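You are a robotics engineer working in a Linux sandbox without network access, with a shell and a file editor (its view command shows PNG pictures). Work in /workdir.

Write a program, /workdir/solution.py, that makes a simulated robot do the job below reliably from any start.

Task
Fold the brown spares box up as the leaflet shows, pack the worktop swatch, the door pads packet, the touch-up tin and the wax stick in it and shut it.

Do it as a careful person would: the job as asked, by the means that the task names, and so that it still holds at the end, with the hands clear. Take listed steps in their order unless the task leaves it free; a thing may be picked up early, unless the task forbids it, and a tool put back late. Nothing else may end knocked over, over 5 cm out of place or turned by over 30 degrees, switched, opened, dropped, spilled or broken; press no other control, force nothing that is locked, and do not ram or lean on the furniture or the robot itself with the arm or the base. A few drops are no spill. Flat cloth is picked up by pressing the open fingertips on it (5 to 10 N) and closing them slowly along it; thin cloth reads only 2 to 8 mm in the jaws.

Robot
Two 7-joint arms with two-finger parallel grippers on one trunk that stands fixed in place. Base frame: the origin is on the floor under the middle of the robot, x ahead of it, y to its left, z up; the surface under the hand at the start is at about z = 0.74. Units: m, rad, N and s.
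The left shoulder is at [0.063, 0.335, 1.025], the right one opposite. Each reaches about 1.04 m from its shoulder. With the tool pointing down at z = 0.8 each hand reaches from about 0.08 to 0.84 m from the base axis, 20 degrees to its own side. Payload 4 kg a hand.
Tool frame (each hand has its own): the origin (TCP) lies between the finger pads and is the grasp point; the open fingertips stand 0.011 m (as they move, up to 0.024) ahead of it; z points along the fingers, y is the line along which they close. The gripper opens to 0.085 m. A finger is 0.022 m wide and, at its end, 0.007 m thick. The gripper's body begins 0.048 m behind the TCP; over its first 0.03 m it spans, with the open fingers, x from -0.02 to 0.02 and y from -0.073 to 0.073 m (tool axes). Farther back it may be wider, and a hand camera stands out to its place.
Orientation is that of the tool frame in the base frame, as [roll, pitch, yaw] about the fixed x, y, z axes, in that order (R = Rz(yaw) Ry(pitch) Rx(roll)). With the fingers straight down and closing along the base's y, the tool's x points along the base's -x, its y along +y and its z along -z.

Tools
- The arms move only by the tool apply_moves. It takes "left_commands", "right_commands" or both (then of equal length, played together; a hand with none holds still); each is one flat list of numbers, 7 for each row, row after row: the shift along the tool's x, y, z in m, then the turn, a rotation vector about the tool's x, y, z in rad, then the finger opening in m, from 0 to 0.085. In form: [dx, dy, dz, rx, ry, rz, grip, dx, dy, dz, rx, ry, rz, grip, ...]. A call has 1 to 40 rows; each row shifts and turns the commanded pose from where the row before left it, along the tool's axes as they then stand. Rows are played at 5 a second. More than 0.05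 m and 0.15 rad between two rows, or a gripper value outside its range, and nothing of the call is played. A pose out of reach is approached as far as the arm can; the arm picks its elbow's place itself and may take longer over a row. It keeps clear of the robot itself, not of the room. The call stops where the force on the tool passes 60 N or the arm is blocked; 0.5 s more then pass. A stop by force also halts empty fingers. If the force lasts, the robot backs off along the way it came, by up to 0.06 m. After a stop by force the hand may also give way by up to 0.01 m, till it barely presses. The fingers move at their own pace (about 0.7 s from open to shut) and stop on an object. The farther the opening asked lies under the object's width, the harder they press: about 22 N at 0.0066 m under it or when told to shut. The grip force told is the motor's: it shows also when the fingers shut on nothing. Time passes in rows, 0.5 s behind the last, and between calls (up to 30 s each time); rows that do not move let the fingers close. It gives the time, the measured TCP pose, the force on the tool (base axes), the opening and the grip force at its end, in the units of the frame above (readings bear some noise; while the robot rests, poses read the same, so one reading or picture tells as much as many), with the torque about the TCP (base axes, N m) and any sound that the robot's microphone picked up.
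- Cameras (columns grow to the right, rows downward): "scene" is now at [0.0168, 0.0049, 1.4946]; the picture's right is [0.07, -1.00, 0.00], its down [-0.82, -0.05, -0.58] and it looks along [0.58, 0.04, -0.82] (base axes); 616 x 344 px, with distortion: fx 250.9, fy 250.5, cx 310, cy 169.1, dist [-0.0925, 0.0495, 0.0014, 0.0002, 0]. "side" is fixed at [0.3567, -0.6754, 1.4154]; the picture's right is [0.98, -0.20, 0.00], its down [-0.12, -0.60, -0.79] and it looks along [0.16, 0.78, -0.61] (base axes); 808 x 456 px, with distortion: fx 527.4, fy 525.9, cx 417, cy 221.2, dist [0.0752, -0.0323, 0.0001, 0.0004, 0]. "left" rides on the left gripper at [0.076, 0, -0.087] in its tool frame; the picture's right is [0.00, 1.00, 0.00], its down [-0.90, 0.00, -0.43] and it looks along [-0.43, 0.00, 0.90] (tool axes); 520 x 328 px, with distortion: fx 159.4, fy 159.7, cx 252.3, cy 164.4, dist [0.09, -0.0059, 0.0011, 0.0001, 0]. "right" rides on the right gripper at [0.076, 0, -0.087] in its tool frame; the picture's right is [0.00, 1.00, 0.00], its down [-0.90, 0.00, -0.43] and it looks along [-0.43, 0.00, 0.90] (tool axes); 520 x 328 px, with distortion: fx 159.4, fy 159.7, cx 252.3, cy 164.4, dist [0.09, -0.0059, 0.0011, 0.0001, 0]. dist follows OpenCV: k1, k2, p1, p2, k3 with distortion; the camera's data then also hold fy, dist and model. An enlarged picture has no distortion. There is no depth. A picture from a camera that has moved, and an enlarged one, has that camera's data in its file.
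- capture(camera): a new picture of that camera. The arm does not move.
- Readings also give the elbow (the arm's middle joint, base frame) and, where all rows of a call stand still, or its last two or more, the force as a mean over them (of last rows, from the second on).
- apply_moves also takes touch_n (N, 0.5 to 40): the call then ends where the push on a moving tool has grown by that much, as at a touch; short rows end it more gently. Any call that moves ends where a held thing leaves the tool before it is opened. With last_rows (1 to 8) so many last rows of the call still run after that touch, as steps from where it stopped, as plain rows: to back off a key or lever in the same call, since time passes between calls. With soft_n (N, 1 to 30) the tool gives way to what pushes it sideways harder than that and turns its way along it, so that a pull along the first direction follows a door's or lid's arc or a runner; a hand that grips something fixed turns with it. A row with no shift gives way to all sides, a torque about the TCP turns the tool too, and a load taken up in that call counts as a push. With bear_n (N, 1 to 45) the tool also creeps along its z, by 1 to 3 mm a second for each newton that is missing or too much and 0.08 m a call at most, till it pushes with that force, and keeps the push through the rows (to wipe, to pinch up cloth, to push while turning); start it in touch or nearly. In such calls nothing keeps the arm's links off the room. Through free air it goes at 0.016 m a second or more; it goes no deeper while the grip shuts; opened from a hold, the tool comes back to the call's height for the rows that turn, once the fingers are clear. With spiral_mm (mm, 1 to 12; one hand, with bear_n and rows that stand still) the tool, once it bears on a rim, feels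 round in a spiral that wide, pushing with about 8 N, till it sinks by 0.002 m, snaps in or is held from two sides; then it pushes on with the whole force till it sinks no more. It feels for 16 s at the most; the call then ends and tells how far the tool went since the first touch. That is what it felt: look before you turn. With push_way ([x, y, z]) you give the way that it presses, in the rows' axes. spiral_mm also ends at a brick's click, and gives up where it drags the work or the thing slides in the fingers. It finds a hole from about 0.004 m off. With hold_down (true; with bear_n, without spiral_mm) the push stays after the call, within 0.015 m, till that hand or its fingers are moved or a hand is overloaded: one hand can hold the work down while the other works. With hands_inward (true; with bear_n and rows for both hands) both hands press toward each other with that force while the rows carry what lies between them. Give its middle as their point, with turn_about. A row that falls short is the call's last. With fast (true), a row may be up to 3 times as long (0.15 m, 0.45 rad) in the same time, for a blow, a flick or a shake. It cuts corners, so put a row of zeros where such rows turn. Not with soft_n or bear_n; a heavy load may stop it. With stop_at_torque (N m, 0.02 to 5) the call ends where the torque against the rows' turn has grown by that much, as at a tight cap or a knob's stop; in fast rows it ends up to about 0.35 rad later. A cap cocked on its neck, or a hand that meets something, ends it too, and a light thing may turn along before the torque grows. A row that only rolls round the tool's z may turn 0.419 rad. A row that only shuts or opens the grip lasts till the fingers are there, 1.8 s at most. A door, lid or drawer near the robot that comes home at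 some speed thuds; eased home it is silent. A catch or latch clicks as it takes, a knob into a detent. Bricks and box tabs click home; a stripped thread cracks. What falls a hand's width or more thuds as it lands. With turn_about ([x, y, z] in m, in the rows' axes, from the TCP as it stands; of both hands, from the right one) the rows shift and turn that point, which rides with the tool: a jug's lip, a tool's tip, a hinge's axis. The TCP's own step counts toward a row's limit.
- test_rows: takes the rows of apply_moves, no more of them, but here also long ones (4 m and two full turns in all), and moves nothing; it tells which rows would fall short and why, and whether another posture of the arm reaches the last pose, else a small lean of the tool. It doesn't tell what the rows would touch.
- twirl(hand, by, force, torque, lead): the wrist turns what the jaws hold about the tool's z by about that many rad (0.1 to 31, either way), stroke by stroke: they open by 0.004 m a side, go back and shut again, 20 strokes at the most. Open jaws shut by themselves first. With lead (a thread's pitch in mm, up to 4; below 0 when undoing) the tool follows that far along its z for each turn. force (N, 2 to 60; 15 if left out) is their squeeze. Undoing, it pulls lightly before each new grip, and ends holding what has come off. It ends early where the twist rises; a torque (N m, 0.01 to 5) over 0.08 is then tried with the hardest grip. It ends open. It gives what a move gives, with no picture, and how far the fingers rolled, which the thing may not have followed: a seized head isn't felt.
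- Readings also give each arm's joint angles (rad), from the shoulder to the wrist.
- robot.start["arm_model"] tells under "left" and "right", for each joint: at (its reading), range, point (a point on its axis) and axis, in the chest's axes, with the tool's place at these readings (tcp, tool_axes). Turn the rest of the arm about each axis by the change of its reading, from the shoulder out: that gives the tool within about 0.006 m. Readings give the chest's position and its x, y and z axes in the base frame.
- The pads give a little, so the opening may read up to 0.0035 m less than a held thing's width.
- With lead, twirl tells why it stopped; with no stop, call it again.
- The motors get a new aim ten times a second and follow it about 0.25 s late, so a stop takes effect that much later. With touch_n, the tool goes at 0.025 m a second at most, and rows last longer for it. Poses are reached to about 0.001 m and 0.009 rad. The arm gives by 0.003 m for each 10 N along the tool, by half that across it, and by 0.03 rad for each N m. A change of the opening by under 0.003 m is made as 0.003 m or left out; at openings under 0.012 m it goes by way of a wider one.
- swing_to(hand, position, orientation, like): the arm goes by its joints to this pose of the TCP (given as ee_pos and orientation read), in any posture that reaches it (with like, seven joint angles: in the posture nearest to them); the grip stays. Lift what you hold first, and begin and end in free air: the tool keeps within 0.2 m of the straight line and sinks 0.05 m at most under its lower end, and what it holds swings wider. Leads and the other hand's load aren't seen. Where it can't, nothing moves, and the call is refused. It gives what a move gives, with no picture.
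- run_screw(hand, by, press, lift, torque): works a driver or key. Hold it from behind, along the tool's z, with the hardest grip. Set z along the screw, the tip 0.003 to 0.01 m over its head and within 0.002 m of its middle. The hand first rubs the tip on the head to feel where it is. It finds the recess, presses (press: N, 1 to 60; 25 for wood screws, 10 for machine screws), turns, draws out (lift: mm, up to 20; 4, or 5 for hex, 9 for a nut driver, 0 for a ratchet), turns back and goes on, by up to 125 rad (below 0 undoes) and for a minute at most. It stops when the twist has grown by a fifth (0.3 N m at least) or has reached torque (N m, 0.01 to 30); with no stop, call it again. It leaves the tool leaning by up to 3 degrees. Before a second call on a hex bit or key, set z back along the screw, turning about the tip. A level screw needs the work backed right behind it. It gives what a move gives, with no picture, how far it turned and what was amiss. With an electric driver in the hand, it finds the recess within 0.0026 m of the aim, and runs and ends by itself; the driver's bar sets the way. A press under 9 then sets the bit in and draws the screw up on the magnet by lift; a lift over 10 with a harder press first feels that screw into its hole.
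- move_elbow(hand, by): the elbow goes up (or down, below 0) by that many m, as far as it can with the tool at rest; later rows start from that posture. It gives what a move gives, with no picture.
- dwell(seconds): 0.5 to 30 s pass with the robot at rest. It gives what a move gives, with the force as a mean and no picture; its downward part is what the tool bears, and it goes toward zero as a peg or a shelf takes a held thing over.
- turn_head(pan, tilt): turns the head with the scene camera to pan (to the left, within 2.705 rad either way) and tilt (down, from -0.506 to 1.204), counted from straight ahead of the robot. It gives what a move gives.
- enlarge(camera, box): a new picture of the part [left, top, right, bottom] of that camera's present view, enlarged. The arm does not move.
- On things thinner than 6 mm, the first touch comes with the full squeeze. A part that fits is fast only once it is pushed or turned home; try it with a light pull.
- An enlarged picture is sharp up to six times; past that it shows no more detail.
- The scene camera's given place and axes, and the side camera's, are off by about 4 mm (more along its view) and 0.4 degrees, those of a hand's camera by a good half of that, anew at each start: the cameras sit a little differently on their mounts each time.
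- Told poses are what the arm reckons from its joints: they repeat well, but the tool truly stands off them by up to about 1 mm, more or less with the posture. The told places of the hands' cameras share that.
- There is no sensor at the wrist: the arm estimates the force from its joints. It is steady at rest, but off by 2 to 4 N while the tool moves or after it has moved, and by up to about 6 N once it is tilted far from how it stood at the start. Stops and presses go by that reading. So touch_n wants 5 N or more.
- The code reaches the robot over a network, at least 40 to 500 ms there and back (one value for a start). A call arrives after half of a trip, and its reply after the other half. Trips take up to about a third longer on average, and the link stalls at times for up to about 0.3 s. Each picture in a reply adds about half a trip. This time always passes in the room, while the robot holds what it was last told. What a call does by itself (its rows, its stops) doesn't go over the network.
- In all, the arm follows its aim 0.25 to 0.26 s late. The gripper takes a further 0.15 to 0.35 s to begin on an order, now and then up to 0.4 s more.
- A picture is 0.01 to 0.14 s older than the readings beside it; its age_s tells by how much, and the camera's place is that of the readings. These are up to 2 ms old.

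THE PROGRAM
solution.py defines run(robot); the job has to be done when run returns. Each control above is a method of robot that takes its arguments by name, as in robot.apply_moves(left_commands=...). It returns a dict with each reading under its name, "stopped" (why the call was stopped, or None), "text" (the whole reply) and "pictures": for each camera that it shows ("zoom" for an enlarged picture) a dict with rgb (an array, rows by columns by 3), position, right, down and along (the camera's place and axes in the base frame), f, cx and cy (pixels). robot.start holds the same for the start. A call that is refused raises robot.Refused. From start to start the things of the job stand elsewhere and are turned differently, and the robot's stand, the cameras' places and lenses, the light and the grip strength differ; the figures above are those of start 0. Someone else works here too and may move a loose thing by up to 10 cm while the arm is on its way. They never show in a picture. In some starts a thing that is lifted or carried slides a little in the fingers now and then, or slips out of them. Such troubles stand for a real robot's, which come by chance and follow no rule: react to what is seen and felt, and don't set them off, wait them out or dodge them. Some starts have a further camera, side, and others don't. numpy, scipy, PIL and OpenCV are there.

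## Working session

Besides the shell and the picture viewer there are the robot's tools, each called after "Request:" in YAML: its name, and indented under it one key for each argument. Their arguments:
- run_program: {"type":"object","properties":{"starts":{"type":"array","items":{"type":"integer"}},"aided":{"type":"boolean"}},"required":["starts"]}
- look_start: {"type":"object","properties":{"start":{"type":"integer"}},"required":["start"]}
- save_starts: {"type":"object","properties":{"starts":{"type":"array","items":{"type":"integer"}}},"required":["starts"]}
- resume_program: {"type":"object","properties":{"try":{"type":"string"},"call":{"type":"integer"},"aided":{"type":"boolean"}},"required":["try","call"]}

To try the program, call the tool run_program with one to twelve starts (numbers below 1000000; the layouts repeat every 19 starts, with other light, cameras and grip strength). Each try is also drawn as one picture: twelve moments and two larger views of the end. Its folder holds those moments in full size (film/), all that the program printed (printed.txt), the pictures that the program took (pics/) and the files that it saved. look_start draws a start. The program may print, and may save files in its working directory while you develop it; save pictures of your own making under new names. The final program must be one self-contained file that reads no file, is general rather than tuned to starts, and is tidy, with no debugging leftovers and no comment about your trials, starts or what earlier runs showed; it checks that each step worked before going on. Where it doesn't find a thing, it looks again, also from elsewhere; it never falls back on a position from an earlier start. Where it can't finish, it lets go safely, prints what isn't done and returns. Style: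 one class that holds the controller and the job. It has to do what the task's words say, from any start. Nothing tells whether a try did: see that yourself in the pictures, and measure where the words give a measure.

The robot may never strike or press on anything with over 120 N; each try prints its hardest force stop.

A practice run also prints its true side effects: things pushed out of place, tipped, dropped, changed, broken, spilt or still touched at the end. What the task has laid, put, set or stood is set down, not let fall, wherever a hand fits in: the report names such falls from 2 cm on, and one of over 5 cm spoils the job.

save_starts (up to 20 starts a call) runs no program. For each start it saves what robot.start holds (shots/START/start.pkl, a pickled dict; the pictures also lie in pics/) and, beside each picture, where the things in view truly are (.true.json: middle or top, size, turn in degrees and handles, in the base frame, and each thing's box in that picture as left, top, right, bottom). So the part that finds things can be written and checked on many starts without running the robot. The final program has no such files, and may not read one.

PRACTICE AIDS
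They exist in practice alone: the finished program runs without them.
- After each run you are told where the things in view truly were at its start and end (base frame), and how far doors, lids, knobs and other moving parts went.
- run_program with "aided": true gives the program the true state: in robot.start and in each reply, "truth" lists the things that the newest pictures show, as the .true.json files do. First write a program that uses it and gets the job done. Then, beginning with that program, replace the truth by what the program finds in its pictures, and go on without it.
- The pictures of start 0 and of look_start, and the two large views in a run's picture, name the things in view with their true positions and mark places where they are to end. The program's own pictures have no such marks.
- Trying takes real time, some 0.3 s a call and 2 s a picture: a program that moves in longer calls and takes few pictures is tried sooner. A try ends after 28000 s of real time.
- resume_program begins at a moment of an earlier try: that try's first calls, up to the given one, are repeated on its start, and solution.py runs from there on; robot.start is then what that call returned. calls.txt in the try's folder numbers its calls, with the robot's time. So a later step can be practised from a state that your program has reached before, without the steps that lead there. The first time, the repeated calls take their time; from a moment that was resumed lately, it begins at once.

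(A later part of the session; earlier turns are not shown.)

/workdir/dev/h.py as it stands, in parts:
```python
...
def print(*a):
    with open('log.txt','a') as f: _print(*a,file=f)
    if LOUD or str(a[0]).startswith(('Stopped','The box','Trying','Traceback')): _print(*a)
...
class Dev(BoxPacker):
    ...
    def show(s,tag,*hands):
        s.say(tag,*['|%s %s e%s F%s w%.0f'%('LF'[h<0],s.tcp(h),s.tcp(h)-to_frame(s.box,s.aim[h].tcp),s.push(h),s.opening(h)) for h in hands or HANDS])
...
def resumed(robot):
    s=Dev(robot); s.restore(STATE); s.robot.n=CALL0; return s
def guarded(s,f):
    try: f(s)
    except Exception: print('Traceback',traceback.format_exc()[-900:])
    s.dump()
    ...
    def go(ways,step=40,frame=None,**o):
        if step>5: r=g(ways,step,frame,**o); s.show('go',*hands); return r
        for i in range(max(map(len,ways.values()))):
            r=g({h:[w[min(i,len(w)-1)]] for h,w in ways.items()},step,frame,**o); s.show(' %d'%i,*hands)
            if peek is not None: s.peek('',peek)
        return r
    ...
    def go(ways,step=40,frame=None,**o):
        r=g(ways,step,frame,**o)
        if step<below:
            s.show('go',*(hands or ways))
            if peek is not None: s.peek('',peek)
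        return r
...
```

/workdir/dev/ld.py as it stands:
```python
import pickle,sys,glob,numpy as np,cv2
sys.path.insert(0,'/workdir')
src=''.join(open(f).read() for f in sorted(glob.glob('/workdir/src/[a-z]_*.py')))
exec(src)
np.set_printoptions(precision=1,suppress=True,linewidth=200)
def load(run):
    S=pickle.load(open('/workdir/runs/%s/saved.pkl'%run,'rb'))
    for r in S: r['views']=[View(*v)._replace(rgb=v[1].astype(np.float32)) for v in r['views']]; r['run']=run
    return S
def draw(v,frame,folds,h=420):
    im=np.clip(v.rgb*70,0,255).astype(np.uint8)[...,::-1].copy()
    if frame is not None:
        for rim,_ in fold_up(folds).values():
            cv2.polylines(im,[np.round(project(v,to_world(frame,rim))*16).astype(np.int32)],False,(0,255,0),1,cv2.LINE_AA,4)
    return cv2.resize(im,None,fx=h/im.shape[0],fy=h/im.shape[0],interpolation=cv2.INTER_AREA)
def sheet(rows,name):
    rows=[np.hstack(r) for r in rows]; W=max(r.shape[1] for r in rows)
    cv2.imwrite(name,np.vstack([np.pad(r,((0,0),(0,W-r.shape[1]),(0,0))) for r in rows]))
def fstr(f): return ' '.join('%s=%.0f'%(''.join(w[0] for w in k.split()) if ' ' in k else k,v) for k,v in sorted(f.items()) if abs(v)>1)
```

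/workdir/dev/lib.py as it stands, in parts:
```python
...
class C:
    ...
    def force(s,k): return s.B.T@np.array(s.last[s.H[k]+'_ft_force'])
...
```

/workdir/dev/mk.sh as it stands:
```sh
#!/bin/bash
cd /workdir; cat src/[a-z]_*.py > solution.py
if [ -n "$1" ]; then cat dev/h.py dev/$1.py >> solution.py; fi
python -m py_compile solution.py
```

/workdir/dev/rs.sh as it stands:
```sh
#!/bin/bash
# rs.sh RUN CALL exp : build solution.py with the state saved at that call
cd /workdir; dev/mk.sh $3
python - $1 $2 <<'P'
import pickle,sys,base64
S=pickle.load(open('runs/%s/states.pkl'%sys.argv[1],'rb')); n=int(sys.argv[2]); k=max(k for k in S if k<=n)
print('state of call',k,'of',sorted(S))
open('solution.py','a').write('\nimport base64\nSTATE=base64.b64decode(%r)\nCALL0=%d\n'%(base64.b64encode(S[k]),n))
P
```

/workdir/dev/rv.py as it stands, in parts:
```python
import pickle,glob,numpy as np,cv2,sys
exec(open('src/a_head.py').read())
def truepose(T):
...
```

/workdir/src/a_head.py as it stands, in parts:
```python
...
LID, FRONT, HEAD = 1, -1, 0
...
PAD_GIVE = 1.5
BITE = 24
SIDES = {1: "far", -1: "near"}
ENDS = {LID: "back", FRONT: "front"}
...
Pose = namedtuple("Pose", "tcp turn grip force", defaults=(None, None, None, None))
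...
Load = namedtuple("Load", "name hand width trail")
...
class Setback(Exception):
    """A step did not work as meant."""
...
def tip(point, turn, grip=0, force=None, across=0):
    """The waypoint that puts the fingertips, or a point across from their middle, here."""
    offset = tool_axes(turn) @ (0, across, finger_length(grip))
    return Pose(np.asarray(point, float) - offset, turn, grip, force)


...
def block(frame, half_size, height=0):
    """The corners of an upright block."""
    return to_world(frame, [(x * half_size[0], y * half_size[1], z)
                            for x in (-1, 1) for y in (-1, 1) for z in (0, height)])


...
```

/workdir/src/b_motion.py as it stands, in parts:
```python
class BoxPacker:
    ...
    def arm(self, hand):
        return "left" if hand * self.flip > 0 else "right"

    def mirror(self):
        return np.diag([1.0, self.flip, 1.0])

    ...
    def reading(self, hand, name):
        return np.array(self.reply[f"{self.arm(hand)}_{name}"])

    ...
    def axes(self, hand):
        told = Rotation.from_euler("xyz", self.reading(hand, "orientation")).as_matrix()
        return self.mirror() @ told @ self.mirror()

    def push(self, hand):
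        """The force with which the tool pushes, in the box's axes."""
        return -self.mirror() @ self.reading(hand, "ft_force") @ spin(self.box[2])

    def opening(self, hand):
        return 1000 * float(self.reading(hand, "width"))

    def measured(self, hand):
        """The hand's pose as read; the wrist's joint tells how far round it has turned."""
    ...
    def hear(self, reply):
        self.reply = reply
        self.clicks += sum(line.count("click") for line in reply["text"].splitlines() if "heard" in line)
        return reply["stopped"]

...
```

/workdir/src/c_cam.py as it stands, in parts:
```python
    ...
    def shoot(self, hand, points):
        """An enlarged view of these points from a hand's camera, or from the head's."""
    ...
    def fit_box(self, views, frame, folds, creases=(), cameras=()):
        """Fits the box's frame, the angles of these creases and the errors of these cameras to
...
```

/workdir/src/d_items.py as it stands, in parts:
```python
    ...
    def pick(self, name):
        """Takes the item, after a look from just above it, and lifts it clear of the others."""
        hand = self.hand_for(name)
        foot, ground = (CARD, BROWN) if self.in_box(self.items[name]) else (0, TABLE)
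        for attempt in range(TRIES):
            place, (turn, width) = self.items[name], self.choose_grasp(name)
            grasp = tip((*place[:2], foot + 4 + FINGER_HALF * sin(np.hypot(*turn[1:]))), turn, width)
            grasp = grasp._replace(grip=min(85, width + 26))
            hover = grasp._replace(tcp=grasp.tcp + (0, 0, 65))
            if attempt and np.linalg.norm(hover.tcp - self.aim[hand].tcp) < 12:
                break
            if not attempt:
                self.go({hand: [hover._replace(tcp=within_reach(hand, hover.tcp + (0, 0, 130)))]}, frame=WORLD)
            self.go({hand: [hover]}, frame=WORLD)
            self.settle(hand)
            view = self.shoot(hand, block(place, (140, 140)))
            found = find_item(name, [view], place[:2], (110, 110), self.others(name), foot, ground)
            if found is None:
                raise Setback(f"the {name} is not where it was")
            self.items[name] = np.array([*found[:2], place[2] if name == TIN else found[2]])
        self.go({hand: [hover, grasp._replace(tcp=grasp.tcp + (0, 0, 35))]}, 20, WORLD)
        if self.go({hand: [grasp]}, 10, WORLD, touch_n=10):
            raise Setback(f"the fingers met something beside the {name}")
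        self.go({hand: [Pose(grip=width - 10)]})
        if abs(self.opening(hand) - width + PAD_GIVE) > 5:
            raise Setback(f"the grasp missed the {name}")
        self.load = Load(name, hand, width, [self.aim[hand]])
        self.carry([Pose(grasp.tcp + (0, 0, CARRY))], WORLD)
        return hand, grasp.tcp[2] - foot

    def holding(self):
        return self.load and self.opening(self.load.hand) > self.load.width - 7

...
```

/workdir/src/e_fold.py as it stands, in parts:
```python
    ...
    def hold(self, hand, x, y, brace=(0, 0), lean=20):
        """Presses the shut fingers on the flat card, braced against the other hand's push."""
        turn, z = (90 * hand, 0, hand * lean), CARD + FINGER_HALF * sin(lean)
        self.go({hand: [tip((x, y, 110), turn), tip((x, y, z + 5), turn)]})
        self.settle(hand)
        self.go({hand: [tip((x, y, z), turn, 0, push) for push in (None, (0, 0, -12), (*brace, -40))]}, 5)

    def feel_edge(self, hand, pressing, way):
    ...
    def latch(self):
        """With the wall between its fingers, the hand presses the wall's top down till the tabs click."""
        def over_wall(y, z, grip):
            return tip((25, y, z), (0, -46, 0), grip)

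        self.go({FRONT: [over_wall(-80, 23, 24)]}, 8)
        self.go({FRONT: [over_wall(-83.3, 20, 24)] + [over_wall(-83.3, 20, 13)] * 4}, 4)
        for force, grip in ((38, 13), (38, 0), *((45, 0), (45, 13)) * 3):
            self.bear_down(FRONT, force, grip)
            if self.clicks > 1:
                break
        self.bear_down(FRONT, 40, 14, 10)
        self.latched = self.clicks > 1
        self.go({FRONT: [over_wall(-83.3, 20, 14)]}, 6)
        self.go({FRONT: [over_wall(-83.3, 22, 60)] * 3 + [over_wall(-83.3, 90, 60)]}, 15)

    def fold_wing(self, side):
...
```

```bash
cd /workdir && python - <<'E'
import json,glob,collections
S=collections.defaultdict(set)
for f in glob.glob('shots/*/pics/*.true.json')+glob.glob('shots/*/*.true.json'):
    d=json.load(open(f)); d=d if isinstance(d,list) else d.get('things',d.get('truth'))
    for x in d:
        if 'size' in x and 'box' not in x['name']: S[x['name']].add(tuple(x['size']))
print(dict(S))
p='src/d_items.py'; s=open(p).read()
s=s.replace('''        self.go({hand: [Pose(grip=width - 10)]})
        if abs(self.opening(hand) - width + PAD_GIVE) > 5:
            raise Setback(f"the grasp missed the {name}")
        self.load = Load(name, hand, width, [self.aim[hand]])
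''','''        self.go({hand: [Pose(grip=width + 4), Pose(grip=width - SQUEEZE)]})
        self.load = Load(name, hand, width, [self.aim[hand]])
        if not self.holding() or self.opening(hand) > width + 3:
            self.load = None
            raise Setback(f"the grasp missed the {name}")
''')
s=s.replace("return self.load and self.opening(self.load.hand) > self.load.width - 7","return self.load and self.reading(self.load.hand, \"grip_force\") > 2")
open(p,'w').write(s)
p='src/a_head.py'; s=open(p).read()
s=s.replace("BITE = 24\n","SQUEEZE = 3  # how far under an item's width the jaws are sent; more dents the packet\nBITE = 24\n")
open(p,'w').write(s)
E
cat > dev/x10.py <<'E'
LOUD=1
def job(s):
    def j(t): s.show(t,FRONT); print('    ',s.reading(FRONT,'joint angles').round(3).tolist(),s.reading(FRONT,'torque'),s.measured(FRONT).turn,s.reading(FRONT,'grip_force'))
    j('start'); s.hear(s.robot.dwell(seconds=1)); j('dwell')
    s.shoot(HEAD,block(s.box,(200,330),150)); s.shoot(LID,block(s.box,(200,330),150))
    up=(s.mirror()@s.axes(FRONT).T@(0,0,0.005)).tolist()
    for i in range(7):
        s.hear(s.robot.apply_moves(**{s.arm(FRONT)+'_commands':up+[0,0,0,0]})); j('up')
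def run(robot): guarded(resumed(robot),job)
E
dev/rs.sh 064_start1904 219 x10; sed -n 216,222p runs/064_start1904/calls.txt
```

```text
{'worktop swatch': {(0.07, 0.045, 0.02)}, 'door pads packet': {(0.065, 0.045, 0.02)}, 'touch-up tin': {(0.05, 0.05, 0.026)}, 'wax stick': {(0.075, 0.02, 0.018)}}
state of call 216 of [60, 70, 88, 111, 134, 146, 158, 170, 182, 216, 229, 240, 263, 286, 309, 325, 355, 378, 406, 448, 476, 499]
216 396.9 s enlarge
217 401.9 s apply_moves
218 402.6 s apply_moves
219 404.6 s apply_moves
220 405.6 s apply_moves
221 407.4 s apply_moves
222 408.2 s apply_moves
```

Request:
resume_program:
  try: "runs/064_start1904"
  call: 219
  aided: true

```text
start 1904: the program ran to its end; ended at 412 s after 10 calls; force stops 0; side effects: spares box lid is still touched; picture: runs/067_start1904/film.png
truly, at the start (base frame, m): brown spares box middle [0.535, 0.009, 0.741], turned 173.0 degrees; worktop swatch middle [0.784, 0.285, 0.75], turned 169.0 degrees; brown spares box inside top [0.535, 0.007, 0.743], turned 173.0 degrees; door pads packet middle [0.516, -0.421, 0.75], turned -178.0 degrees; touch-up tin middle [0.551, 0.283, 0.753], turned 151.0 degrees; wax stick middle [0.453, 0.249, 0.749], turned 70.0 degrees; brown spares box back wall middle [0.52, -0.105, 0.741], turned to -0.0 degrees (shut 90.0, open 0.0); brown spares box lid middle [0.506, -0.213, 0.741], turned to 0.0 degrees (shut 90.0, open 0.0); brown spares box left back ear middle [0.639, -0.118, 0.741], turned to 0.0 degrees (shut 90.0, open 0.0); brown spares box right back ear middle [0.403, -0.088, 0.741], turned to 0.0 degrees (shut 90.0, open 0.0); brown spares box left lid wing middle [0.614, -0.23, 0.741], turned to 0.0 degrees (shut 90.0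, open 0.0); brown spares box right lid wing middle [0.398, -0.203, 0.741], turned to 0.0 degrees (shut 90.0, open 0.0); brown spares box left side middle [0.653, -0.007, 0.741], turned to 0.0 degrees (shut 90.0, open 0.0); brown spares box right side middle [0.417, 0.024, 0.741], turned to 0.0 degrees (shut 90.0, open 0.0); brown spares box lid flap middle [0.493, -0.316, 0.741], turned to 0.0 degrees (shut 90.0, open 0.0); brown spares box inner wall middle [0.558, 0.183, 0.741], turned to -0.0 degrees (shut 90.0, open 0.0)
truly, at the end (base frame, m): brown spares box middle [0.469, 0.065, 0.741], turned 178.0 degrees; worktop swatch middle [0.784, 0.285, 0.75], turned 169.0 degrees; brown spares box inside top [0.469, 0.063, 0.743], turned 178.0 degrees; door pads packet middle [0.516, -0.421, 0.75], turned -178.0 degrees; touch-up tin middle [0.549, 0.379, 0.753], turned 151.0 degrees; wax stick middle [0.451, 0.379, 0.749], turned 69.0 degrees; brown spares box lid middle [0.462, -0.158, 0.741], turned to 0.0 degrees (shut 90.0, open 0.0); brown spares box back wall middle [0.465, -0.05, 0.741], turned to -0.0 degrees (shut 90.0, open 0.0); brown spares box right back ear middle [0.404, -0.021, 0.769], turned to 81.9 degrees (shut 90.0, open 0.0); brown spares box left back ear middle [0.529, -0.025, 0.769], turned to 81.0 degrees (shut 90.0, open 0.0); brown spares box right lid wing middle [0.354, -0.159, 0.742], turned to 0.3 degrees (shut 90.0, open 0.0); brown spares box left lid wing middle [0.571, -0.165, 0.742], turned to 0.3 degrees (shut 90.0, open 0.0); brown spares box lid flap middle [0.459, -0.263, 0.742], turned to 0.0 degrees (shut 90.0, open 0.0); brown spares box right side middle [0.378, 0.067, 0.769], turned to 90.9 degrees (shut 90.0, open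 0.0); brown spares box left side middle [0.56, 0.062, 0.769], turned to 89.3 degrees (shut 90.0, open 0.0); brown spares box inner wall middle [0.471, 0.144, 0.77], turned to 90.4 degrees (shut 90.0, open 0.0)
truly, parts that move: brown spares box back wall turns from 90 (shut) to 0 (open) degrees: -0 at the start, -0.1 to -0 on the way, -0 at the end; brown spares box lid turns from 90 (shut) to 0 (open) degrees: 0 at the start, 0 to 0.1 on the way, 0 at the end; brown spares box left back ear turns from 90 (shut) to 0 (open) degrees: 0 at the start, -45.2 to 159.6 on the way, 81 at the end; brown spares box right back ear turns from 90 (shut) to 0 (open) degrees: 0 at the start, -42.5 to 161.2 on the way, 81.9 at the end; brown spares box left lid wing turns from 90 (shut) to 0 (open) degrees: 0 at the start, 0 to 0.3 on the way, 0.3 at the end; brown spares box right lid wing turns from 90 (shut) to 0 (open) degrees: 0 at the start, 0 to 0.3 on the way, 0.3 at the end; brown spares box left side turns from 90 (shut) to 0 (open) degrees: 0 at the start, 0 to 151.3 on the way, 89.3 at the end; brown spares box right side turns from 90 (shut) to 0 (open) degrees: 0 at the start, 0 to 150.5 on the way, 90.9 at the end
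#219 t405 start |F [  1.8 176.2  27.8] e[0. 0. 0.] F[  8.9   0.1 -56.9] w0
     [0.773, 0.869, 0.138, 1.58, -0.764, 0.578, -1.62] [0.1 0.3 0. ] [-88.7  -0.3 -21.5] 26.3
#220 t406 dwell |F [  1.9 176.2  27.8] e[ 0.1 -0.   0. ] F[  8.7   0.1 -56.9] w0
     [0.773, 0.869, 0.138, 1.58, -0.764, 0.578, -1.62] [ 0.1  0.3 -0. ] [-88.7  -0.3 -21.5] 25.7
#223 t407 up |F [  1.9 176.3  27.9] e[0.1 0.1 0.1] F[  8.3  -0.6 -51.4] w0
     [0.775, 0.871, 0.143, 1.574, -0.761, 0.586, -1.627] [ 0.1  0.3 -0. ] [-88.7  -0.1 -21.4] 25.9
#224 t408 up |F [  2.  176.3  27.9] e[0.2 0.1 0.1] F[  5.5  -3.4 -41.7] w0
     [0.777, 0.871, 0.143, 1.574, -0.759, 0.588, -1.628] [ 0.   0.3 -0.1] [-88.7  -0.1 -21.3] 25.7
#225 t409 up |F [  2.  176.3  28. ] e[0.2 0.1 0.2] F[  3.1  -6.1 -33.6] w0
     [0.778, 0.871, 0.145, 1.573, -0.757, 0.588, -1.63] [-0.   0.2 -0.1] [-88.7  -0.1 -21.3] 26.0
#226 t410 up |F [  2.  176.3  28.1] e[0.2 0.1 0.3] F[  1.4  -8.1 -27.2] w0
     [0.778, 0.871, 0.147, 1.573, -0.757, 0.59, -1.63] [-0.1  0.2 -0.1] [-88.8  -0.1 -21.2] 26.2
#227 t410 up |F [  2.4 174.4  28.2] e[ 0.6 -1.8  0.4] F[ -0.2  -7.1 -20.1] w0
     [0.78, 0.869, 0.152, 1.573, -0.754, 0.593, -1.635] [-0.2  0.1 -0.1] [-88.9  -0.1 -21. ] 25.9
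#228 t411 up |F [  2.3 170.8  28.2] e[ 0.5 -5.4  0.4] F[ -1.3  -5.7 -13.4] w0
     [0.782, 0.867, 0.159, 1.574, -0.747, 0.602, -1.642] [ 0.   0.1 -0.2] [-89.1   0.  -20.5] 25.6
#229 t412 up |F [  1.8 168.4  28.5] e[-0.  -7.8  0.7] F[-2.  -3.6 -6.2] w0
     [0.787, 0.866, 0.168, 1.573, -0.74, 0.611, -1.651] [ 0.1  0.  -0.2] [-89.1   0.2 -20.1] 26.4
```

```bash
cd /workdir && python - <<'E'
p='src/e_fold.py'; s=open(p).read()
s=s.replace('''        self.go({hand: [tip((x, y, z), turn, 0, push) for push in (None, (0, 0, -12), (*brace, -40))]}, 5)
''','''        self.go({hand: [tip((x, y, z), turn, 0, push) for push in (None, (0, 0, -12), (*brace, -28))]}, 5)
        self.go({hand: [tip((x, y, z), turn, 0, (*brace, -28 - 0.8 * (HOLD + self.push(hand)[2])))]}, 5)
''')
open(p,'w').write(s)
p='src/a_head.py'; s=open(p).read()
s=s.replace("BITE = 24\n","BITE, HOLD = 24, 40\n")
open(p,'w').write(s)
E
cat > dev/t10.py <<'E'
exec(open('dev/ld.py').read())
class B(BoxPacker):
    def __init__(s): pass
b=B()
for run in ('064_start1901','064_start1902','064_start1903','064_start1904'):
    S=load(run)
    for r in S:
        f=r['folds']
        if f.get('front',0)>80 and (f.get('flap',0)<10 or f.get('back',0)>10) and r is not S[-1] and r['n']%2:
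            t=r['true']; ff={**f,**{k:v for k,v in t.items() if k in('flap','back','lid','far wing','near wing')}}
            o=[]
            for g in (ff,{**ff,'far side':89.5,'near side':89.5,'far front ear':90,'near front ear':90,'front':89.5,'top':88,'inner':92},{**ff,**t}):
                fr,_,_,n=b.fit_box(r['views'],r['box'],g); o+=[fr-r['tbox'],n]
            print(run,r['n'],*o)
    print(fstr(f),'\n',fstr(t))
E
python dev/t10.py
```

```text
064_start1901 221 [-2.5 -1.2 -0.9] 345 [ 0.8 -1.1 -0.2] 473 [ 0.6 -1.1 -0.2] 468
064_start1901 231 [-2.1 -0.8 -0.4] 346 [ 0.9 -0.8  0.3] 468 [ 0.7 -0.8  0.2] 463
064_start1901 363 [-3.3 -0.7 -0.4] 287 [ 0.4 -0.8  0.5] 389 [ 0.1 -0.9  0.5] 388
064_start1901 393 [-3.8 -0.6 -0.5] 281 [ 0.2 -0.7  0.5] 392 [-0.1 -0.7  0.5] 401
064_start1901 423 [-3.5 -0.7 -0.4] 276 [ 0.4 -0.8  0.6] 388 [ 0.1 -0.7  0.5] 374
back=25 fbe=82 ffe=84 fs=84 fw=100 flap=51 front=90 inner=98 lid=2 nbe=80 nfe=77 ns=88 nw=96 top=89 
 back=27 fbe=83 ffe=90 fs=89 fw=97 flap=51 front=90 inner=92 nbe=83 nfe=90 ns=89 nw=96 top=88
064_start1902 383 [-4.1  0.8 -0.6] 254 [-0.5  1.1  0.3] 346 [-1.   1.1  0.2] 334
back=26 fbe=82 ffe=88 fs=85 fw=101 flap=51 front=90 inner=89 lid=5 nbe=85 nfe=84 ns=83 nw=97 top=98 
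 back=26 fbe=82 ffe=90 fs=89 fw=99 flap=52 front=90 inner=95 lid=4 nbe=84 nfe=90 ns=90 nw=95 top=84
064_start1903 303 [-3.3 -0.9 -1.1] 343 [-0.5 -1.  -0.4] 473 [-0.8 -1.  -0.5] 475
064_start1903 349 [-4.2 -0.8 -1. ] 293 [-0.3 -1.  -0. ] 401 [-0.8 -0.9 -0.1] 388
064_start1903 377 [-4.5 -0.9 -1. ] 269 [-0.4 -1.1 -0. ] 378 [-0.8 -1.1 -0.1] 372
064_start1903 405 [-4.1 -1.  -1. ] 273 [-0.8 -1.1 -0.2] 406 [-1.2 -1.1 -0.3] 388
064_start1903 433 [-4.4 -1.1 -1.1] 289 [-0.5 -1.2 -0.2] 390 [-1.  -1.2 -0.3] 369
back=27 fbe=81 ffe=84 fs=84 fw=98 flap=50 front=90 inner=90 lid=3 nbe=86 nfe=79 ns=86 nw=97 top=97 
 back=28 fbe=83 ffe=90 fs=89 fw=98 flap=50 front=90 inner=94 lid=2 nbe=85 nfe=90 ns=90 nw=96 top=85
064_start1904 229 [-3.4 -1.8 -1. ] 393 [-0.3 -1.8 -0.3] 528 [-0.5 -1.8 -0.3] 533
064_start1904 263 [-2.5 -1.9 -0.3] 350 [ 0.7 -1.7  0.4] 494 [ 0.4 -1.8  0.4] 508
064_start1904 309 [-2.4 -1.3 -0.6] 366 [ 0.2 -1.5  0.1] 501 [-0.  -1.5  0. ] 494
064_start1904 355 [-3.4 -1.  -0.2] 302 [-0.3 -1.1  0.6] 422 [-0.6 -1.1  0.5] 430
back=28 fbe=82 ffe=82 fs=85 fw=101 flap=51 front=90 inner=90 nbe=83 nfe=85 ns=83 nw=96 top=98 
 back=28 fbe=83 ffe=90 fs=89 fw=98 flap=51 front=90 inner=93 nbe=83 nfe=90 ns=89 nw=96 top=87
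```

```bash
cd /workdir && python - <<'E'
p='src/e_fold.py'; s=open(p).read()
s=s.replace('''        self.latched = self.clicks > 1
''','''        self.latched = self.clicks > 1
        if self.latched:
            self.folds.update({f"{name} {panel}": 89.5 for name in SIDES.values() for panel in ("side", "front ear")})
''')
open(p,'w').write(s)
E
dev/mk.sh full
```

```text
(no output)
```

Request:
run_program:
  starts: [1905,1906,1908,1909,1910,1912]
  aided: true

```text
start 1905: the program ran to its end; ended at 541 s after 255 calls; force stops 1, the hardest at 65 N; side effects: none; picture: runs/068_start1905/film.png
truly, at the start (base frame, m): brown spares box middle [0.558, 0.143, 0.741], turned 179.0 degrees; worktop swatch middle [0.623, 0.393, 0.75], turned -23.0 degrees; brown spares box inside top [0.558, 0.141, 0.743], turned 179.0 degrees; door pads packet middle [0.562, -0.321, 0.75], turned -94.0 degrees; touch-up tin middle [0.514, 0.419, 0.753], turned 58.0 degrees; wax stick middle [0.583, 0.515, 0.749], turned -176.0 degrees; brown spares box right back ear middle [0.436, 0.034, 0.741], turned to 0.0 degrees (shut 90.0, open 0.0); brown spares box right lid wing middle [0.444, -0.081, 0.741], turned to 0.0 degrees (shut 90.0, open 0.0); brown spares box inner wall middle [0.562, 0.318, 0.741], turned to -0.0 degrees (shut 90.0, open 0.0); brown spares box right side middle [0.439, 0.146, 0.741], turned to 0.0 degrees (shut 90.0, open 0.0); brown spares box lid middle [0.552, -0.08, 0.741], turned to 0.0 degrees (shut 90.0, open 0.0); brown spares box back wall middle [0.555, 0.029, 0.741], turned to -0.0 degrees (shut 90.0, open 0.0); brown spares box wall top middle [0.562, 0.288, 0.741], turned to -0.0 degrees (shut 90.0,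 open 0.0); brown spares box lid flap middle [0.549, -0.185, 0.741], turned to 0.0 degrees (shut 90.0, open 0.0); brown spares box front wall middle [0.561, 0.257, 0.741], turned to -0.0 degrees (shut 90.0, open 0.0); brown spares box right front ear middle [0.442, 0.259, 0.741], turned to -0.0 degrees (shut 90.0, open 0.0)
truly, at the end (base frame, m): brown spares box middle [0.451, 0.075, 0.742], turned 178.0 degrees; worktop swatch middle [0.623, 0.393, 0.75], turned -23.0 degrees; brown spares box inside top [0.451, 0.073, 0.743], turned 178.0 degrees; door pads packet middle [0.56, -0.402, 0.75], turned -94.0 degrees; touch-up tin middle [0.514, 0.419, 0.753], turned 58.0 degrees; wax stick middle [0.583, 0.515, 0.749], turned -176.0 degrees; brown spares box left back ear middle [0.511, -0.015, 0.77], turned to 81.3 degrees (shut 90.0, open 0.0); brown spares box back wall middle [0.447, -0.04, 0.742], turned to -0.0 degrees (shut 90.0, open 0.0); brown spares box lid middle [0.443, -0.148, 0.741], turned to 0.0 degrees (shut 90.0, open 0.0); brown spares box right back ear middle [0.385, -0.01, 0.77], turned to 82.7 degrees (shut 90.0, open 0.0); brown spares box left lid wing middle [0.552, -0.156, 0.742], turned to 0.2 degrees (shut 90.0, open 0.0); brown spares box right lid wing middle [0.335, -0.148, 0.742], turned to 0.2 degrees (shut 90.0, open 0.0); brown spares box left side middle [0.543, 0.071, 0.769], turned to 89.0 degrees (shut 90.0, open 0.0); brown spares box lid flap middle [0.44, -0.253, 0.742], turned to 0.0 degrees (shut 90.0, open 0.0); brown spares box right side middle [0.359, 0.078, 0.769], turned to 88.9 degrees (shut 90.0, open 0.0); brown spares box wall top middle [0.454, 0.158, 0.797], turned to 83.4 degrees (shut 90.0, open 0.0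)
truly, parts that move: brown spares box right back ear turns from 90 (shut) to 0 (open) degrees: 0 at the start, -37.7 to 161.4 on the way, 82.7 at the end; brown spares box right lid wing turns from 90 (shut) to 0 (open) degrees: 0 at the start, 0 to 0.2 on the way, 0.2 at the end; brown spares box inner wall turns from 90 (shut) to 0 (open) degrees: -0 at the start, -0 to 122.4 on the way, 95.8 at the end; brown spares box right side turns from 90 (shut) to 0 (open) degrees: 0 at the start, -0.1 to 149.3 on the way, 88.9 at the end; brown spares box lid turns from 90 (shut) to 0 (open) degrees: 0 at the start, 0 to 0.1 on the way, 0 at the end; brown spares box back wall turns from 90 (shut) to 0 (open) degrees: -0 at the start, -0.1 to -0 on the way, -0 at the end; brown spares box wall top turns from 90 (shut) to 0 (open) degrees: -0 at the start, -0 to 83.6 on the way, 83.4 at the end; brown spares box lid flap turns from 90 (shut) to 0 (open) degrees: 0 at the start, 0 to 0 on the way, 0 at the end
Trying to fold the far wing: a pose was out of reach.
Stopped: a pose was out of reach. Not done: fold the far wing, fold the near wing, fold the flap, raise the back wall, pack the door pads packet, pack the touch-up tin, pack the worktop swatch, pack the wax stick, shut the lid.

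start 1906: the program ran to its end; ended at 668 s after 347 calls; force stops 1, the hardest at 60 N; side effects: none; picture: runs/068_start1906/film.png
truly, at the start (base frame, m): brown spares box middle [0.538, 0.122, 0.741], turned 177.0 degrees; worktop swatch middle [0.539, 0.422, 0.75], turned 93.0 degrees; brown spares box inside top [0.537, 0.12, 0.743], turned 177.0 degrees; door pads packet middle [0.436, -0.293, 0.75], turned 134.0 degrees; touch-up tin middle [0.791, 0.324, 0.753], turned -152.0 degrees; wax stick middle [0.404, 0.339, 0.749], turned 158.0 degrees; brown spares box right back ear middle [0.412, 0.017, 0.741], turned to 0.0 degrees (shut 90.0, open 0.0); brown spares box right front ear middle [0.425, 0.242, 0.741], turned to -0.0 degrees (shut 90.0, open 0.0); brown spares box right lid wing middle [0.416, -0.098, 0.741], turned to 0.0 degrees (shut 90.0, open 0.0); brown spares box inner wall middle [0.548, 0.297, 0.741], turned to -0.0 degrees (shut 90.0, open 0.0); brown spares box wall top middle [0.546, 0.267, 0.741], turned to -0.0 degrees (shut 90.0, open 0.0); brown spares box front wall middle [0.544, 0.236, 0.741], turned to -0.0 degrees (shut 90.0, open 0.0); brown spares box right side middle [0.419, 0.129, 0.741], turned to 0.0 degrees (shut 90.0, open 0.0); brown spares box back wall middle [0.531, 0.008, 0.741], turned to -0.0 degrees (shut 90.0, open 0.0); brown spares box lid middle [0.524, -0.101, 0.741], turned to 0.0 degrees (shut 90.0, open 0.0); brown spares box left front ear middle [0.663, 0.227, 0.741], turned to -0.0 degrees (shut 90.0, open 0.0)
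truly, at the end (base frame, m): brown spares box middle [0.456, 0.065, 0.742], turned 179.0 degrees; worktop swatch middle [0.539, 0.422, 0.75], turned 93.0 degrees; brown spares box inside top [0.456, 0.063, 0.743], turned 179.0 degrees; door pads packet middle [0.436, -0.4, 0.75], turned 133.0 degrees; touch-up tin middle [0.791, 0.324, 0.753], turned -152.0 degrees; wax stick middle [0.41, 0.38, 0.749], turned 159.0 degrees; brown spares box left back ear middle [0.517, -0.024, 0.77], turned to 82.4 degrees (shut 90.0, open 0.0); brown spares box back wall middle [0.454, -0.05, 0.741], turned to -0.0 degrees (shut 90.0, open 0.0); brown spares box right back ear middle [0.391, -0.022, 0.77], turned to 80.8 degrees (shut 90.0, open 0.0); brown spares box lid middle [0.451, -0.159, 0.741], turned to 0.0 degrees (shut 90.0, open 0.0); brown spares box left lid wing middle [0.56, -0.164, 0.742], turned to 0.2 degrees (shut 90.0, open 0.0); brown spares box right lid wing middle [0.343, -0.16, 0.742], turned to 0.2 degrees (shut 90.0, open 0.0); brown spares box left side middle [0.548, 0.063, 0.769], turned to 88.9 degrees (shut 90.0, open 0.0); brown spares box lid flap middle [0.449, -0.263, 0.742], turned to 0.0 degrees (shut 90.0, open 0.0); brown spares box right side middle [0.364, 0.067, 0.769], turned to 88.9 degrees (shut 90.0, open 0.0); brown spares box wall top middle [0.458, 0.148, 0.797], turned to 81.8 degrees (shut 90.0, open 0.0)
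truly, parts that move: brown spares box right back ear turns from 90 (shut) to 0 (open) degrees: 0 at the start, -41.2 to 157.8 on the way, 80.8 at the end; brown spares box right front ear turns from 90 (shut) to 0 (open) degrees: -0 at the start, -41.3 to 160.9 on the way, 89.6 at the end; brown spares box right lid wing turns from 90 (shut) to 0 (open) degrees: 0 at the start, 0 to 0.2 on the way, 0.2 at the end; brown spares box inner wall turns from 90 (shut) to 0 (open) degrees: -0 at the start, -0 to 122.3 on the way, 97.4 at the end; brown spares box wall top turns from 90 (shut) to 0 (open) degrees: -0 at the start, -0 to 81.8 on the way, 81.8 at the end; brown spares box front wall turns from 90 (shut) to 0 (open) degrees: -0 at the start, -0 to 90.8 on the way, 89.5 at the end; brown spares box right side turns from 90 (shut) to 0 (open) degrees: 0 at the start, -0.1 to 150.1 on the way, 88.9 at the end; brown spares box back wall turns from 90 (shut) to 0 (open) degrees: -0 at the start, -0.1 to -0 on the way, -0 at the end
Trying to lay the blank out: the move was stopped: stopped in row 4 (right hand): the held thing left the tool; the commanded pose is now the measured one.
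Trying to fold the far wing: a pose was out of reach.
Stopped: a pose was out of reach. Not done: fold the far wing, fold the near wing, fold the flap, raise the back wall, pack the door pads packet, pack the touch-up tin, pack the worktop swatch, pack the wax stick, shut the lid.

start 1908: the program ran to its end; ended at 897 s after 474 calls; force stops 0; side effects: none; picture: runs/068_start1908/film.png
truly, at the start (base frame, m): brown spares box middle [0.547, -0.063, 0.741], turned 171.0 degrees; worktop swatch middle [0.557, 0.339, 0.75], turned 145.0 degrees; brown spares box inside top [0.547, -0.065, 0.743], turned 171.0 degrees; door pads packet middle [0.526, -0.529, 0.75], turned 80.0 degrees; touch-up tin middle [0.463, 0.201, 0.753], turned -89.0 degrees; wax stick middle [0.756, 0.289, 0.749], turned -133.0 degrees; brown spares box back wall middle [0.53, -0.176, 0.741], turned to -0.0 degrees (shut 90.0, open 0.0); brown spares box lid middle [0.513, -0.284, 0.741], turned to 0.0 degrees (shut 90.0, open 0.0); brown spares box inner wall middle [0.573, 0.11, 0.741], turned to -0.0 degrees (shut 90.0, open 0.0); brown spares box right back ear middle [0.412, -0.157, 0.741], turned to 0.0 degrees (shut 90.0, open 0.0); brown spares box right lid wing middle [0.405, -0.271, 0.741], turned to 0.0 degrees (shut 90.0, open 0.0); brown spares box wall top middle [0.569, 0.08, 0.741], turned to -0.0 degrees (shut 90.0, open 0.0); brown spares box right front ear middle [0.446, 0.066, 0.741], turned to -0.0 degrees (shut 90.0, open 0.0); brown spares box front wall middle [0.564, 0.05, 0.741], turned to -0.0 degrees (shut 90.0, open 0.0); brown spares box left lid wing middle [0.62, -0.304, 0.741], turned to 0.0 degrees (shut 90.0, open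 0.0); brown spares box left back ear middle [0.648, -0.193, 0.741], turned to 0.0 degrees (shut 90.0, open 0.0)
truly, at the end (base frame, m): brown spares box middle [0.465, 0.064, 0.741], turned -179.0 degrees; worktop swatch middle [0.437, 0.092, 0.753], turned -89.0 degrees; brown spares box inside top [0.465, 0.062, 0.743], turned -179.0 degrees; door pads packet middle [0.495, 0.028, 0.753], turned 90.0 degrees; touch-up tin middle [0.431, 0.026, 0.756], turned -63.0 degrees; wax stick middle [0.503, 0.094, 0.752], turned -179.0 degrees; brown spares box wall top middle [0.463, 0.147, 0.797], turned to 87.9 degrees (shut 90.0, open 0.0); brown spares box front wall middle [0.463, 0.151, 0.769], turned to 89.5 degrees (shut 90.0, open 0.0); brown spares box inner wall middle [0.463, 0.144, 0.77], turned to 91.3 degrees (shut 90.0, open 0.0); brown spares box right front ear middle [0.401, 0.146, 0.769], turned to 89.6 degrees (shut 90.0, open 0.0); brown spares box lid flap middle [0.463, 0.14, 0.767], turned to 87.9 degrees (shut 90.0, open 0.0); brown spares box left front ear middle [0.526, 0.148, 0.769], turned to 89.6 degrees (shut 90.0, open 0.0); brown spares box lid middle [0.465, 0.059, 0.793], turned to 92.3 degrees (shut 90.0, open 0.0); brown spares box right lid wing middle [0.38, 0.06, 0.772], turned to 95.8 degrees (shut 90.0, open 0.0); brown spares box right side middle [0.373, 0.062, 0.769], turned to 89.5 degrees (shut 90.0, open 0.0); brown spares box left lid wing middle [0.548, 0.063, 0.772], turned to 98.9 degrees (shut 90.0, open 0.0)
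truly, parts that move: brown spares box back wall turns from 90 (shut) to 0 (open) degrees: -0 at the start, -0.1 to 90.5 on the way, 90 at the end; brown spares box lid turns from 90 (shut) to 0 (open) degrees: 0 at the start, -0.4 to 92.3 on the way, 92.3 at the end; brown spares box inner wall turns from 90 (shut) to 0 (open) degrees: -0 at the start, -0 to 122.1 on the way, 91.3 at the end; brown spares box right back ear turns from 90 (shut) to 0 (open) degrees: 0 at the start, -42.4 to 159.2 on the way, 89.6 at the end; brown spares box right lid wing turns from 90 (shut) to 0 (open) degrees: 0 at the start, 0 to 167 on the way, 95.8 at the end; brown spares box wall top turns from 90 (shut) to 0 (open) degrees: -0 at the start, -0 to 89.8 on the way, 87.9 at the end; brown spares box right front ear turns from 90 (shut) to 0 (open) degrees: -0 at the start, -42.4 to 159 on the way, 89.6 at the end; brown spares box front wall turns from 90 (shut) to 0 (open) degrees: -0 at the start, -0 to 91.5 on the way, 89.5 at the end
The box is folded, packed and shut.

start 1909: the program ran to its end; ended at 975 s after 483 calls; force stops 0; side effects: none; picture: runs/068_start1909/film.png
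truly, at the start (base frame, m): brown spares box middle [0.515, 0.031, 0.741], turned 179.0 degrees; worktop swatch middle [0.485, 0.404, 0.75], turned 103.0 degrees; brown spares box inside top [0.514, 0.029, 0.743], turned 179.0 degrees; door pads packet middle [0.656, -0.354, 0.75], turned -139.0 degrees; touch-up tin middle [0.686, 0.33, 0.753], turned -95.0 degrees; wax stick middle [0.787, 0.247, 0.749], turned 10.0 degrees; brown spares box lid middle [0.509, -0.192, 0.741], turned to 0.0 degrees (shut 90.0, open 0.0); brown spares box back wall middle [0.512, -0.083, 0.741], turned to -0.0 degrees (shut 90.0, open 0.0); brown spares box left lid wing middle [0.617, -0.198, 0.741], turned to 0.0 degrees (shut 90.0, open 0.0); brown spares box right lid wing middle [0.4, -0.193, 0.741], turned to 0.0 degrees (shut 90.0, open 0.0); brown spares box left back ear middle [0.631, -0.085, 0.741], turned to 0.0 degrees (shut 90.0, open 0.0); brown spares box lid flap middle [0.506, -0.297, 0.741], turned to 0.0 degrees (shut 90.0, open 0.0); brown spares box right back ear middle [0.393, -0.079, 0.741], turned to 0.0 degrees (shut 90.0, open 0.0); brown spares box left side middle [0.634, 0.028, 0.741], turned to 0.0 degrees (shut 90.0, open 0.0); brown spares box right side middle [0.395, 0.034, 0.741], turned to 0.0 degrees (shut 90.0, open 0.0); brown spares box inner wall middle [0.519, 0.207, 0.741], turned to -0.0 degrees (shut 90.0, open 0.0)
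truly, at the end (base frame, m): brown spares box middle [0.467, 0.064, 0.741], turned 179.0 degrees; worktop swatch middle [0.44, 0.094, 0.753], turned -91.0 degrees; brown spares box inside top [0.467, 0.062, 0.743], turned 179.0 degrees; door pads packet middle [0.494, 0.028, 0.753], turned 90.0 degrees; touch-up tin middle [0.433, 0.027, 0.756], turned -34.0 degrees; wax stick middle [0.507, 0.093, 0.752], turned -1.0 degrees; brown spares box wall top middle [0.468, 0.147, 0.797], turned to 84.3 degrees (shut 90.0, open 0.0); brown spares box front wall middle [0.468, 0.15, 0.769], turned to 89.5 degrees (shut 90.0, open 0.0); brown spares box right front ear middle [0.405, 0.148, 0.769], turned to 89.6 degrees (shut 90.0, open 0.0); brown spares box inner wall middle [0.468, 0.143, 0.77], turned to 95.0 degrees (shut 90.0, open 0.0); brown spares box lid flap middle [0.467, 0.14, 0.767], turned to 87.9 degrees (shut 90.0, open 0.0); brown spares box left front ear middle [0.53, 0.146, 0.769], turned to 89.6 degrees (shut 90.0, open 0.0); brown spares box lid middle [0.467, 0.059, 0.793], turned to 92.3 degrees (shut 90.0, open 0.0); brown spares box right lid wing middle [0.382, 0.062, 0.772], turned to 95.1 degrees (shut 90.0, open 0.0); brown spares box right side middle [0.375, 0.065, 0.769], turned to 89.5 degrees (shut 90.0, open 0.0); brown spares box left lid wing middle [0.551, 0.06, 0.772], turned to 97.5 degrees (shut 90.0, open 0.0)
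truly, parts that move: brown spares box lid turns from 90 (shut) to 0 (open) degrees: 0 at the start, -1.6 to 92.3 on the way, 92.3 at the end; brown spares box back wall turns from 90 (shut) to 0 (open) degrees: -0 at the start, -0.1 to 90.5 on the way, 90 at the end; brown spares box left lid wing turns from 90 (shut) to 0 (open) degrees: 0 at the start, 0 to 169.8 on the way, 97.5 at the end; brown spares box right lid wing turns from 90 (shut) to 0 (open) degrees: 0 at the start, 0 to 165.2 on the way, 95.1 at the end; brown spares box left back ear turns from 90 (shut) to 0 (open) degrees: 0 at the start, -38.6 to 159.2 on the way, 89.6 at the end; brown spares box lid flap turns from 90 (shut) to 0 (open) degrees: 0 at the start, 0 to 102.2 on the way, 87.9 at the end; brown spares box right back ear turns from 90 (shut) to 0 (open) degrees: 0 at the start, -42.3 to 161.1 on the way, 89.6 at the end; brown spares box left side turns from 90 (shut) to 0 (open) degrees: 0 at the start, 0 to 149.6 on the way, 88.9 at the end
Trying to pack the touch-up tin: the move was stopped: stopped in row 4 (left hand): the held thing left the tool; the commanded pose is now the measured one.
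The box is folded, packed and shut.

start 1910: the program ran to its end; ended at 875 s after 474 calls; force stops 0; side effects: none; picture: runs/068_start1910/film.png
truly, at the start (base frame, m): brown spares box middle [0.525, 0.056, 0.741], turned 179.0 degrees; worktop swatch middle [0.807, 0.258, 0.75], turned -91.0 degrees; brown spares box inside top [0.525, 0.055, 0.743], turned 179.0 degrees; door pads packet middle [0.513, -0.407, 0.75], turned 58.0 degrees; touch-up tin middle [0.704, 0.335, 0.753], turned 13.0 degrees; wax stick middle [0.674, 0.462, 0.749], turned 27.0 degrees; brown spares box right back ear middle [0.403, -0.053, 0.741], turned to 0.0 degrees (shut 90.0, open 0.0); brown spares box back wall middle [0.522, -0.058, 0.741], turned to -0.0 degrees (shut 90.0, open 0.0); brown spares box right lid wing middle [0.411, -0.168, 0.741], turned to 0.0 degrees (shut 90.0, open 0.0); brown spares box lid middle [0.52, -0.167, 0.741], turned to 0.0 degrees (shut 90.0, open 0.0); brown spares box right side middle [0.406, 0.059, 0.741], turned to -0.0 degrees (shut 90.0, open 0.0); brown spares box lid flap middle [0.517, -0.271, 0.741], turned to 0.0 degrees (shut 90.0, open 0.0); brown spares box left back ear middle [0.641, -0.059, 0.741], turned to 0.0 degrees (shut 90.0, open 0.0); brown spares box inner wall middle [0.529, 0.232, 0.741], turned to -0.0 degrees (shut 90.0, open 0.0); brown spares box left lid wing middle [0.628, -0.173, 0.741], turned to 0.0 degrees (shut 90.0, open 0.0); brown spares box right front ear middle [0.409, 0.172, 0.741], turned to -0.0 degrees (shut 90.0, open 0.0)
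truly, at the end (base frame, m): brown spares box middle [0.517, 0.063, 0.741], turned 179.0 degrees; worktop swatch middle [0.49, 0.093, 0.753], turned -91.0 degrees; brown spares box inside top [0.517, 0.062, 0.743], turned 179.0 degrees; door pads packet middle [0.545, 0.03, 0.753], turned -91.0 degrees; touch-up tin middle [0.482, 0.027, 0.756], turned 25.0 degrees; wax stick middle [0.555, 0.093, 0.752], turned -1.0 degrees; brown spares box wall top middle [0.518, 0.147, 0.797], turned to 88.2 degrees (shut 90.0, open 0.0); brown spares box front wall middle [0.518, 0.15, 0.769], turned to 89.5 degrees (shut 90.0, open 0.0); brown spares box right front ear middle [0.456, 0.148, 0.769], turned to 89.6 degrees (shut 90.0, open 0.0); brown spares box inner wall middle [0.518, 0.143, 0.77], turned to 91.0 degrees (shut 90.0, open 0.0); brown spares box lid flap middle [0.518, 0.139, 0.767], turned to 87.9 degrees (shut 90.0, open 0.0); brown spares box left front ear middle [0.58, 0.146, 0.769], turned to 89.6 degrees (shut 90.0, open 0.0); brown spares box lid middle [0.517, 0.058, 0.793], turned to 92.3 degrees (shut 90.0, open 0.0); brown spares box right lid wing middle [0.432, 0.062, 0.772], turned to 95.7 degrees (shut 90.0, open 0.0); brown spares box right side middle [0.425, 0.064, 0.769], turned to 89.5 degrees (shut 90.0, open 0.0); brown spares box left lid wing middle [0.601, 0.06, 0.772], turned to 98.6 degrees (shut 90.0, open 0.0)
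truly, parts that move: brown spares box right back ear turns from 90 (shut) to 0 (open) degrees: 0 at the start, -36.4 to 159.6 on the way, 89.6 at the end; brown spares box back wall turns from 90 (shut) to 0 (open) degrees: -0 at the start, -0.1 to 90.5 on the way, 90 at the end; brown spares box right lid wing turns from 90 (shut) to 0 (open) degrees: 0 at the start, 0 to 167 on the way, 95.7 at the end; brown spares box lid turns from 90 (shut) to 0 (open) degrees: 0 at the start, -0.4 to 92.3 on the way, 92.3 at the end; brown spares box right side turns from 90 (shut) to 0 (open) degrees: -0 at the start, -0.1 to 149 on the way, 89.5 at the end; brown spares box lid flap turns from 90 (shut) to 0 (open) degrees: 0 at the start, 0 to 100.3 on the way, 87.9 at the end; brown spares box left back ear turns from 90 (shut) to 0 (open) degrees: 0 at the start, -39.3 to 161.8 on the way, 89.6 at the end; brown spares box inner wall turns from 90 (shut) to 0 (open) degrees: -0 at the start, -0 to 121 on the way, 91 at the end
Trying to pack the door pads packet: the grasp missed the door pads packet.
The box is folded, packed and shut.

start 1912: the program ran to its end; ended at 879 s after 474 calls; force stops 0; side effects: none; picture: runs/068_start1912/film.png
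truly, at the start (base frame, m): brown spares box middle [0.505, -0.101, 0.741], turned -12.0 degrees; worktop swatch middle [0.419, 0.272, 0.75], turned 73.0 degrees; brown spares box inside top [0.506, -0.099, 0.743], turned -12.0 degrees; door pads packet middle [0.43, -0.363, 0.75], turned -168.0 degrees; touch-up tin middle [0.446, 0.399, 0.753], turned -10.0 degrees; wax stick middle [0.561, 0.341, 0.749], turned 172.0 degrees; brown spares box front wall middle [0.481, -0.212, 0.741], turned to -0.0 degrees (shut 90.0, open 0.0); brown spares box wall top middle [0.474, -0.242, 0.741], turned to -0.0 degrees (shut 90.0, open 0.0); brown spares box right front ear middle [0.597, -0.236, 0.741], turned to -0.0 degrees (shut 90.0, open 0.0); brown spares box right side middle [0.622, -0.126, 0.741], turned to 0.0 degrees (shut 90.0, open 0.0); brown spares box inner wall middle [0.468, -0.272, 0.741], turned to -0.0 degrees (shut 90.0, open 0.0); brown spares box left front ear middle [0.365, -0.185, 0.741], turned to -0.0 degrees (shut 90.0, open 0.0); brown spares box left side middle [0.389, -0.075, 0.741], turned to -0.0 degrees (shut 90.0, open 0.0); brown spares box back wall middle [0.53, 0.011, 0.741], turned to -0.0 degrees (shut 90.0, open 0.0); brown spares box lid flap middle [0.576, 0.219, 0.741], turned to 0.0 degrees (shut 90.0, open 0.0); brown spares box left lid wing middle [0.448, 0.144, 0.741], turned to 0.0 degrees (shut 90.0, open 0.0)
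truly, at the end (base frame, m): brown spares box middle [0.462, -0.066, 0.741], turned 0.0 degrees; worktop swatch middle [0.435, -0.095, 0.753], turned 90.0 degrees; brown spares box inside top [0.462, -0.064, 0.743], turned 0.0 degrees; door pads packet middle [0.491, -0.031, 0.753], turned 90.0 degrees; touch-up tin middle [0.429, -0.027, 0.756], turned -57.0 degrees; wax stick middle [0.501, -0.093, 0.752], turned -180.0 degrees; brown spares box wall top middle [0.463, -0.149, 0.797], turned to 86.5 degrees (shut 90.0, open 0.0); brown spares box front wall middle [0.463, -0.152, 0.769], turned to 89.5 degrees (shut 90.0, open 0.0); brown spares box left front ear middle [0.4, -0.149, 0.769], turned to 89.6 degrees (shut 90.0, open 0.0); brown spares box inner wall middle [0.463, -0.145, 0.77], turned to 92.7 degrees (shut 90.0, open 0.0); brown spares box lid flap middle [0.462, -0.142, 0.767], turned to 87.9 degrees (shut 90.0, open 0.0); brown spares box right front ear middle [0.525, -0.149, 0.769], turned to 89.6 degrees (shut 90.0, open 0.0); brown spares box lid middle [0.462, -0.061, 0.793], turned to 92.3 degrees (shut 90.0, open 0.0); brown spares box left lid wing middle [0.377, -0.064, 0.772], turned to 94.2 degrees (shut 90.0, open 0.0); brown spares box left side middle [0.37, -0.066, 0.769], turned to 89.5 degrees (shut 90.0, open 0.0); brown spares box right lid wing middle [0.546, -0.063, 0.772], turned to 98.1 degrees (shut 90.0, open 0.0)
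truly, parts that move: brown spares box front wall turns from 90 (shut) to 0 (open) degrees: -0 at the start, -0 to 91.1 on the way, 89.5 at the end; brown spares box wall top turns from 90 (shut) to 0 (open) degrees: -0 at the start, -0 to 89.8 on the way, 86.5 at the end; brown spares box right front ear turns from 90 (shut) to 0 (open) degrees: -0 at the start, -40 to 160.7 on the way, 89.6 at the end; brown spares box right side turns from 90 (shut) to 0 (open) degrees: 0 at the start, 0 to 149.9 on the way, 89 at the end; brown spares box inner wall turns from 90 (shut) to 0 (open) degrees: -0 at the start, -0 to 121.6 on the way, 92.7 at the end; brown spares box left front ear turns from 90 (shut) to 0 (open) degrees: -0 at the start, -41.5 to 159.6 on the way, 89.6 at the end; brown spares box left side turns from 90 (shut) to 0 (open) degrees: -0 at the start, -0.1 to 150.2 on the way, 89.5 at the end; brown spares box back wall turns from 90 (shut) to 0 (open) degrees: -0 at the start, -0.1 to 90.5 on the way, 90 at the end
The box is folded, packed and shut.
```

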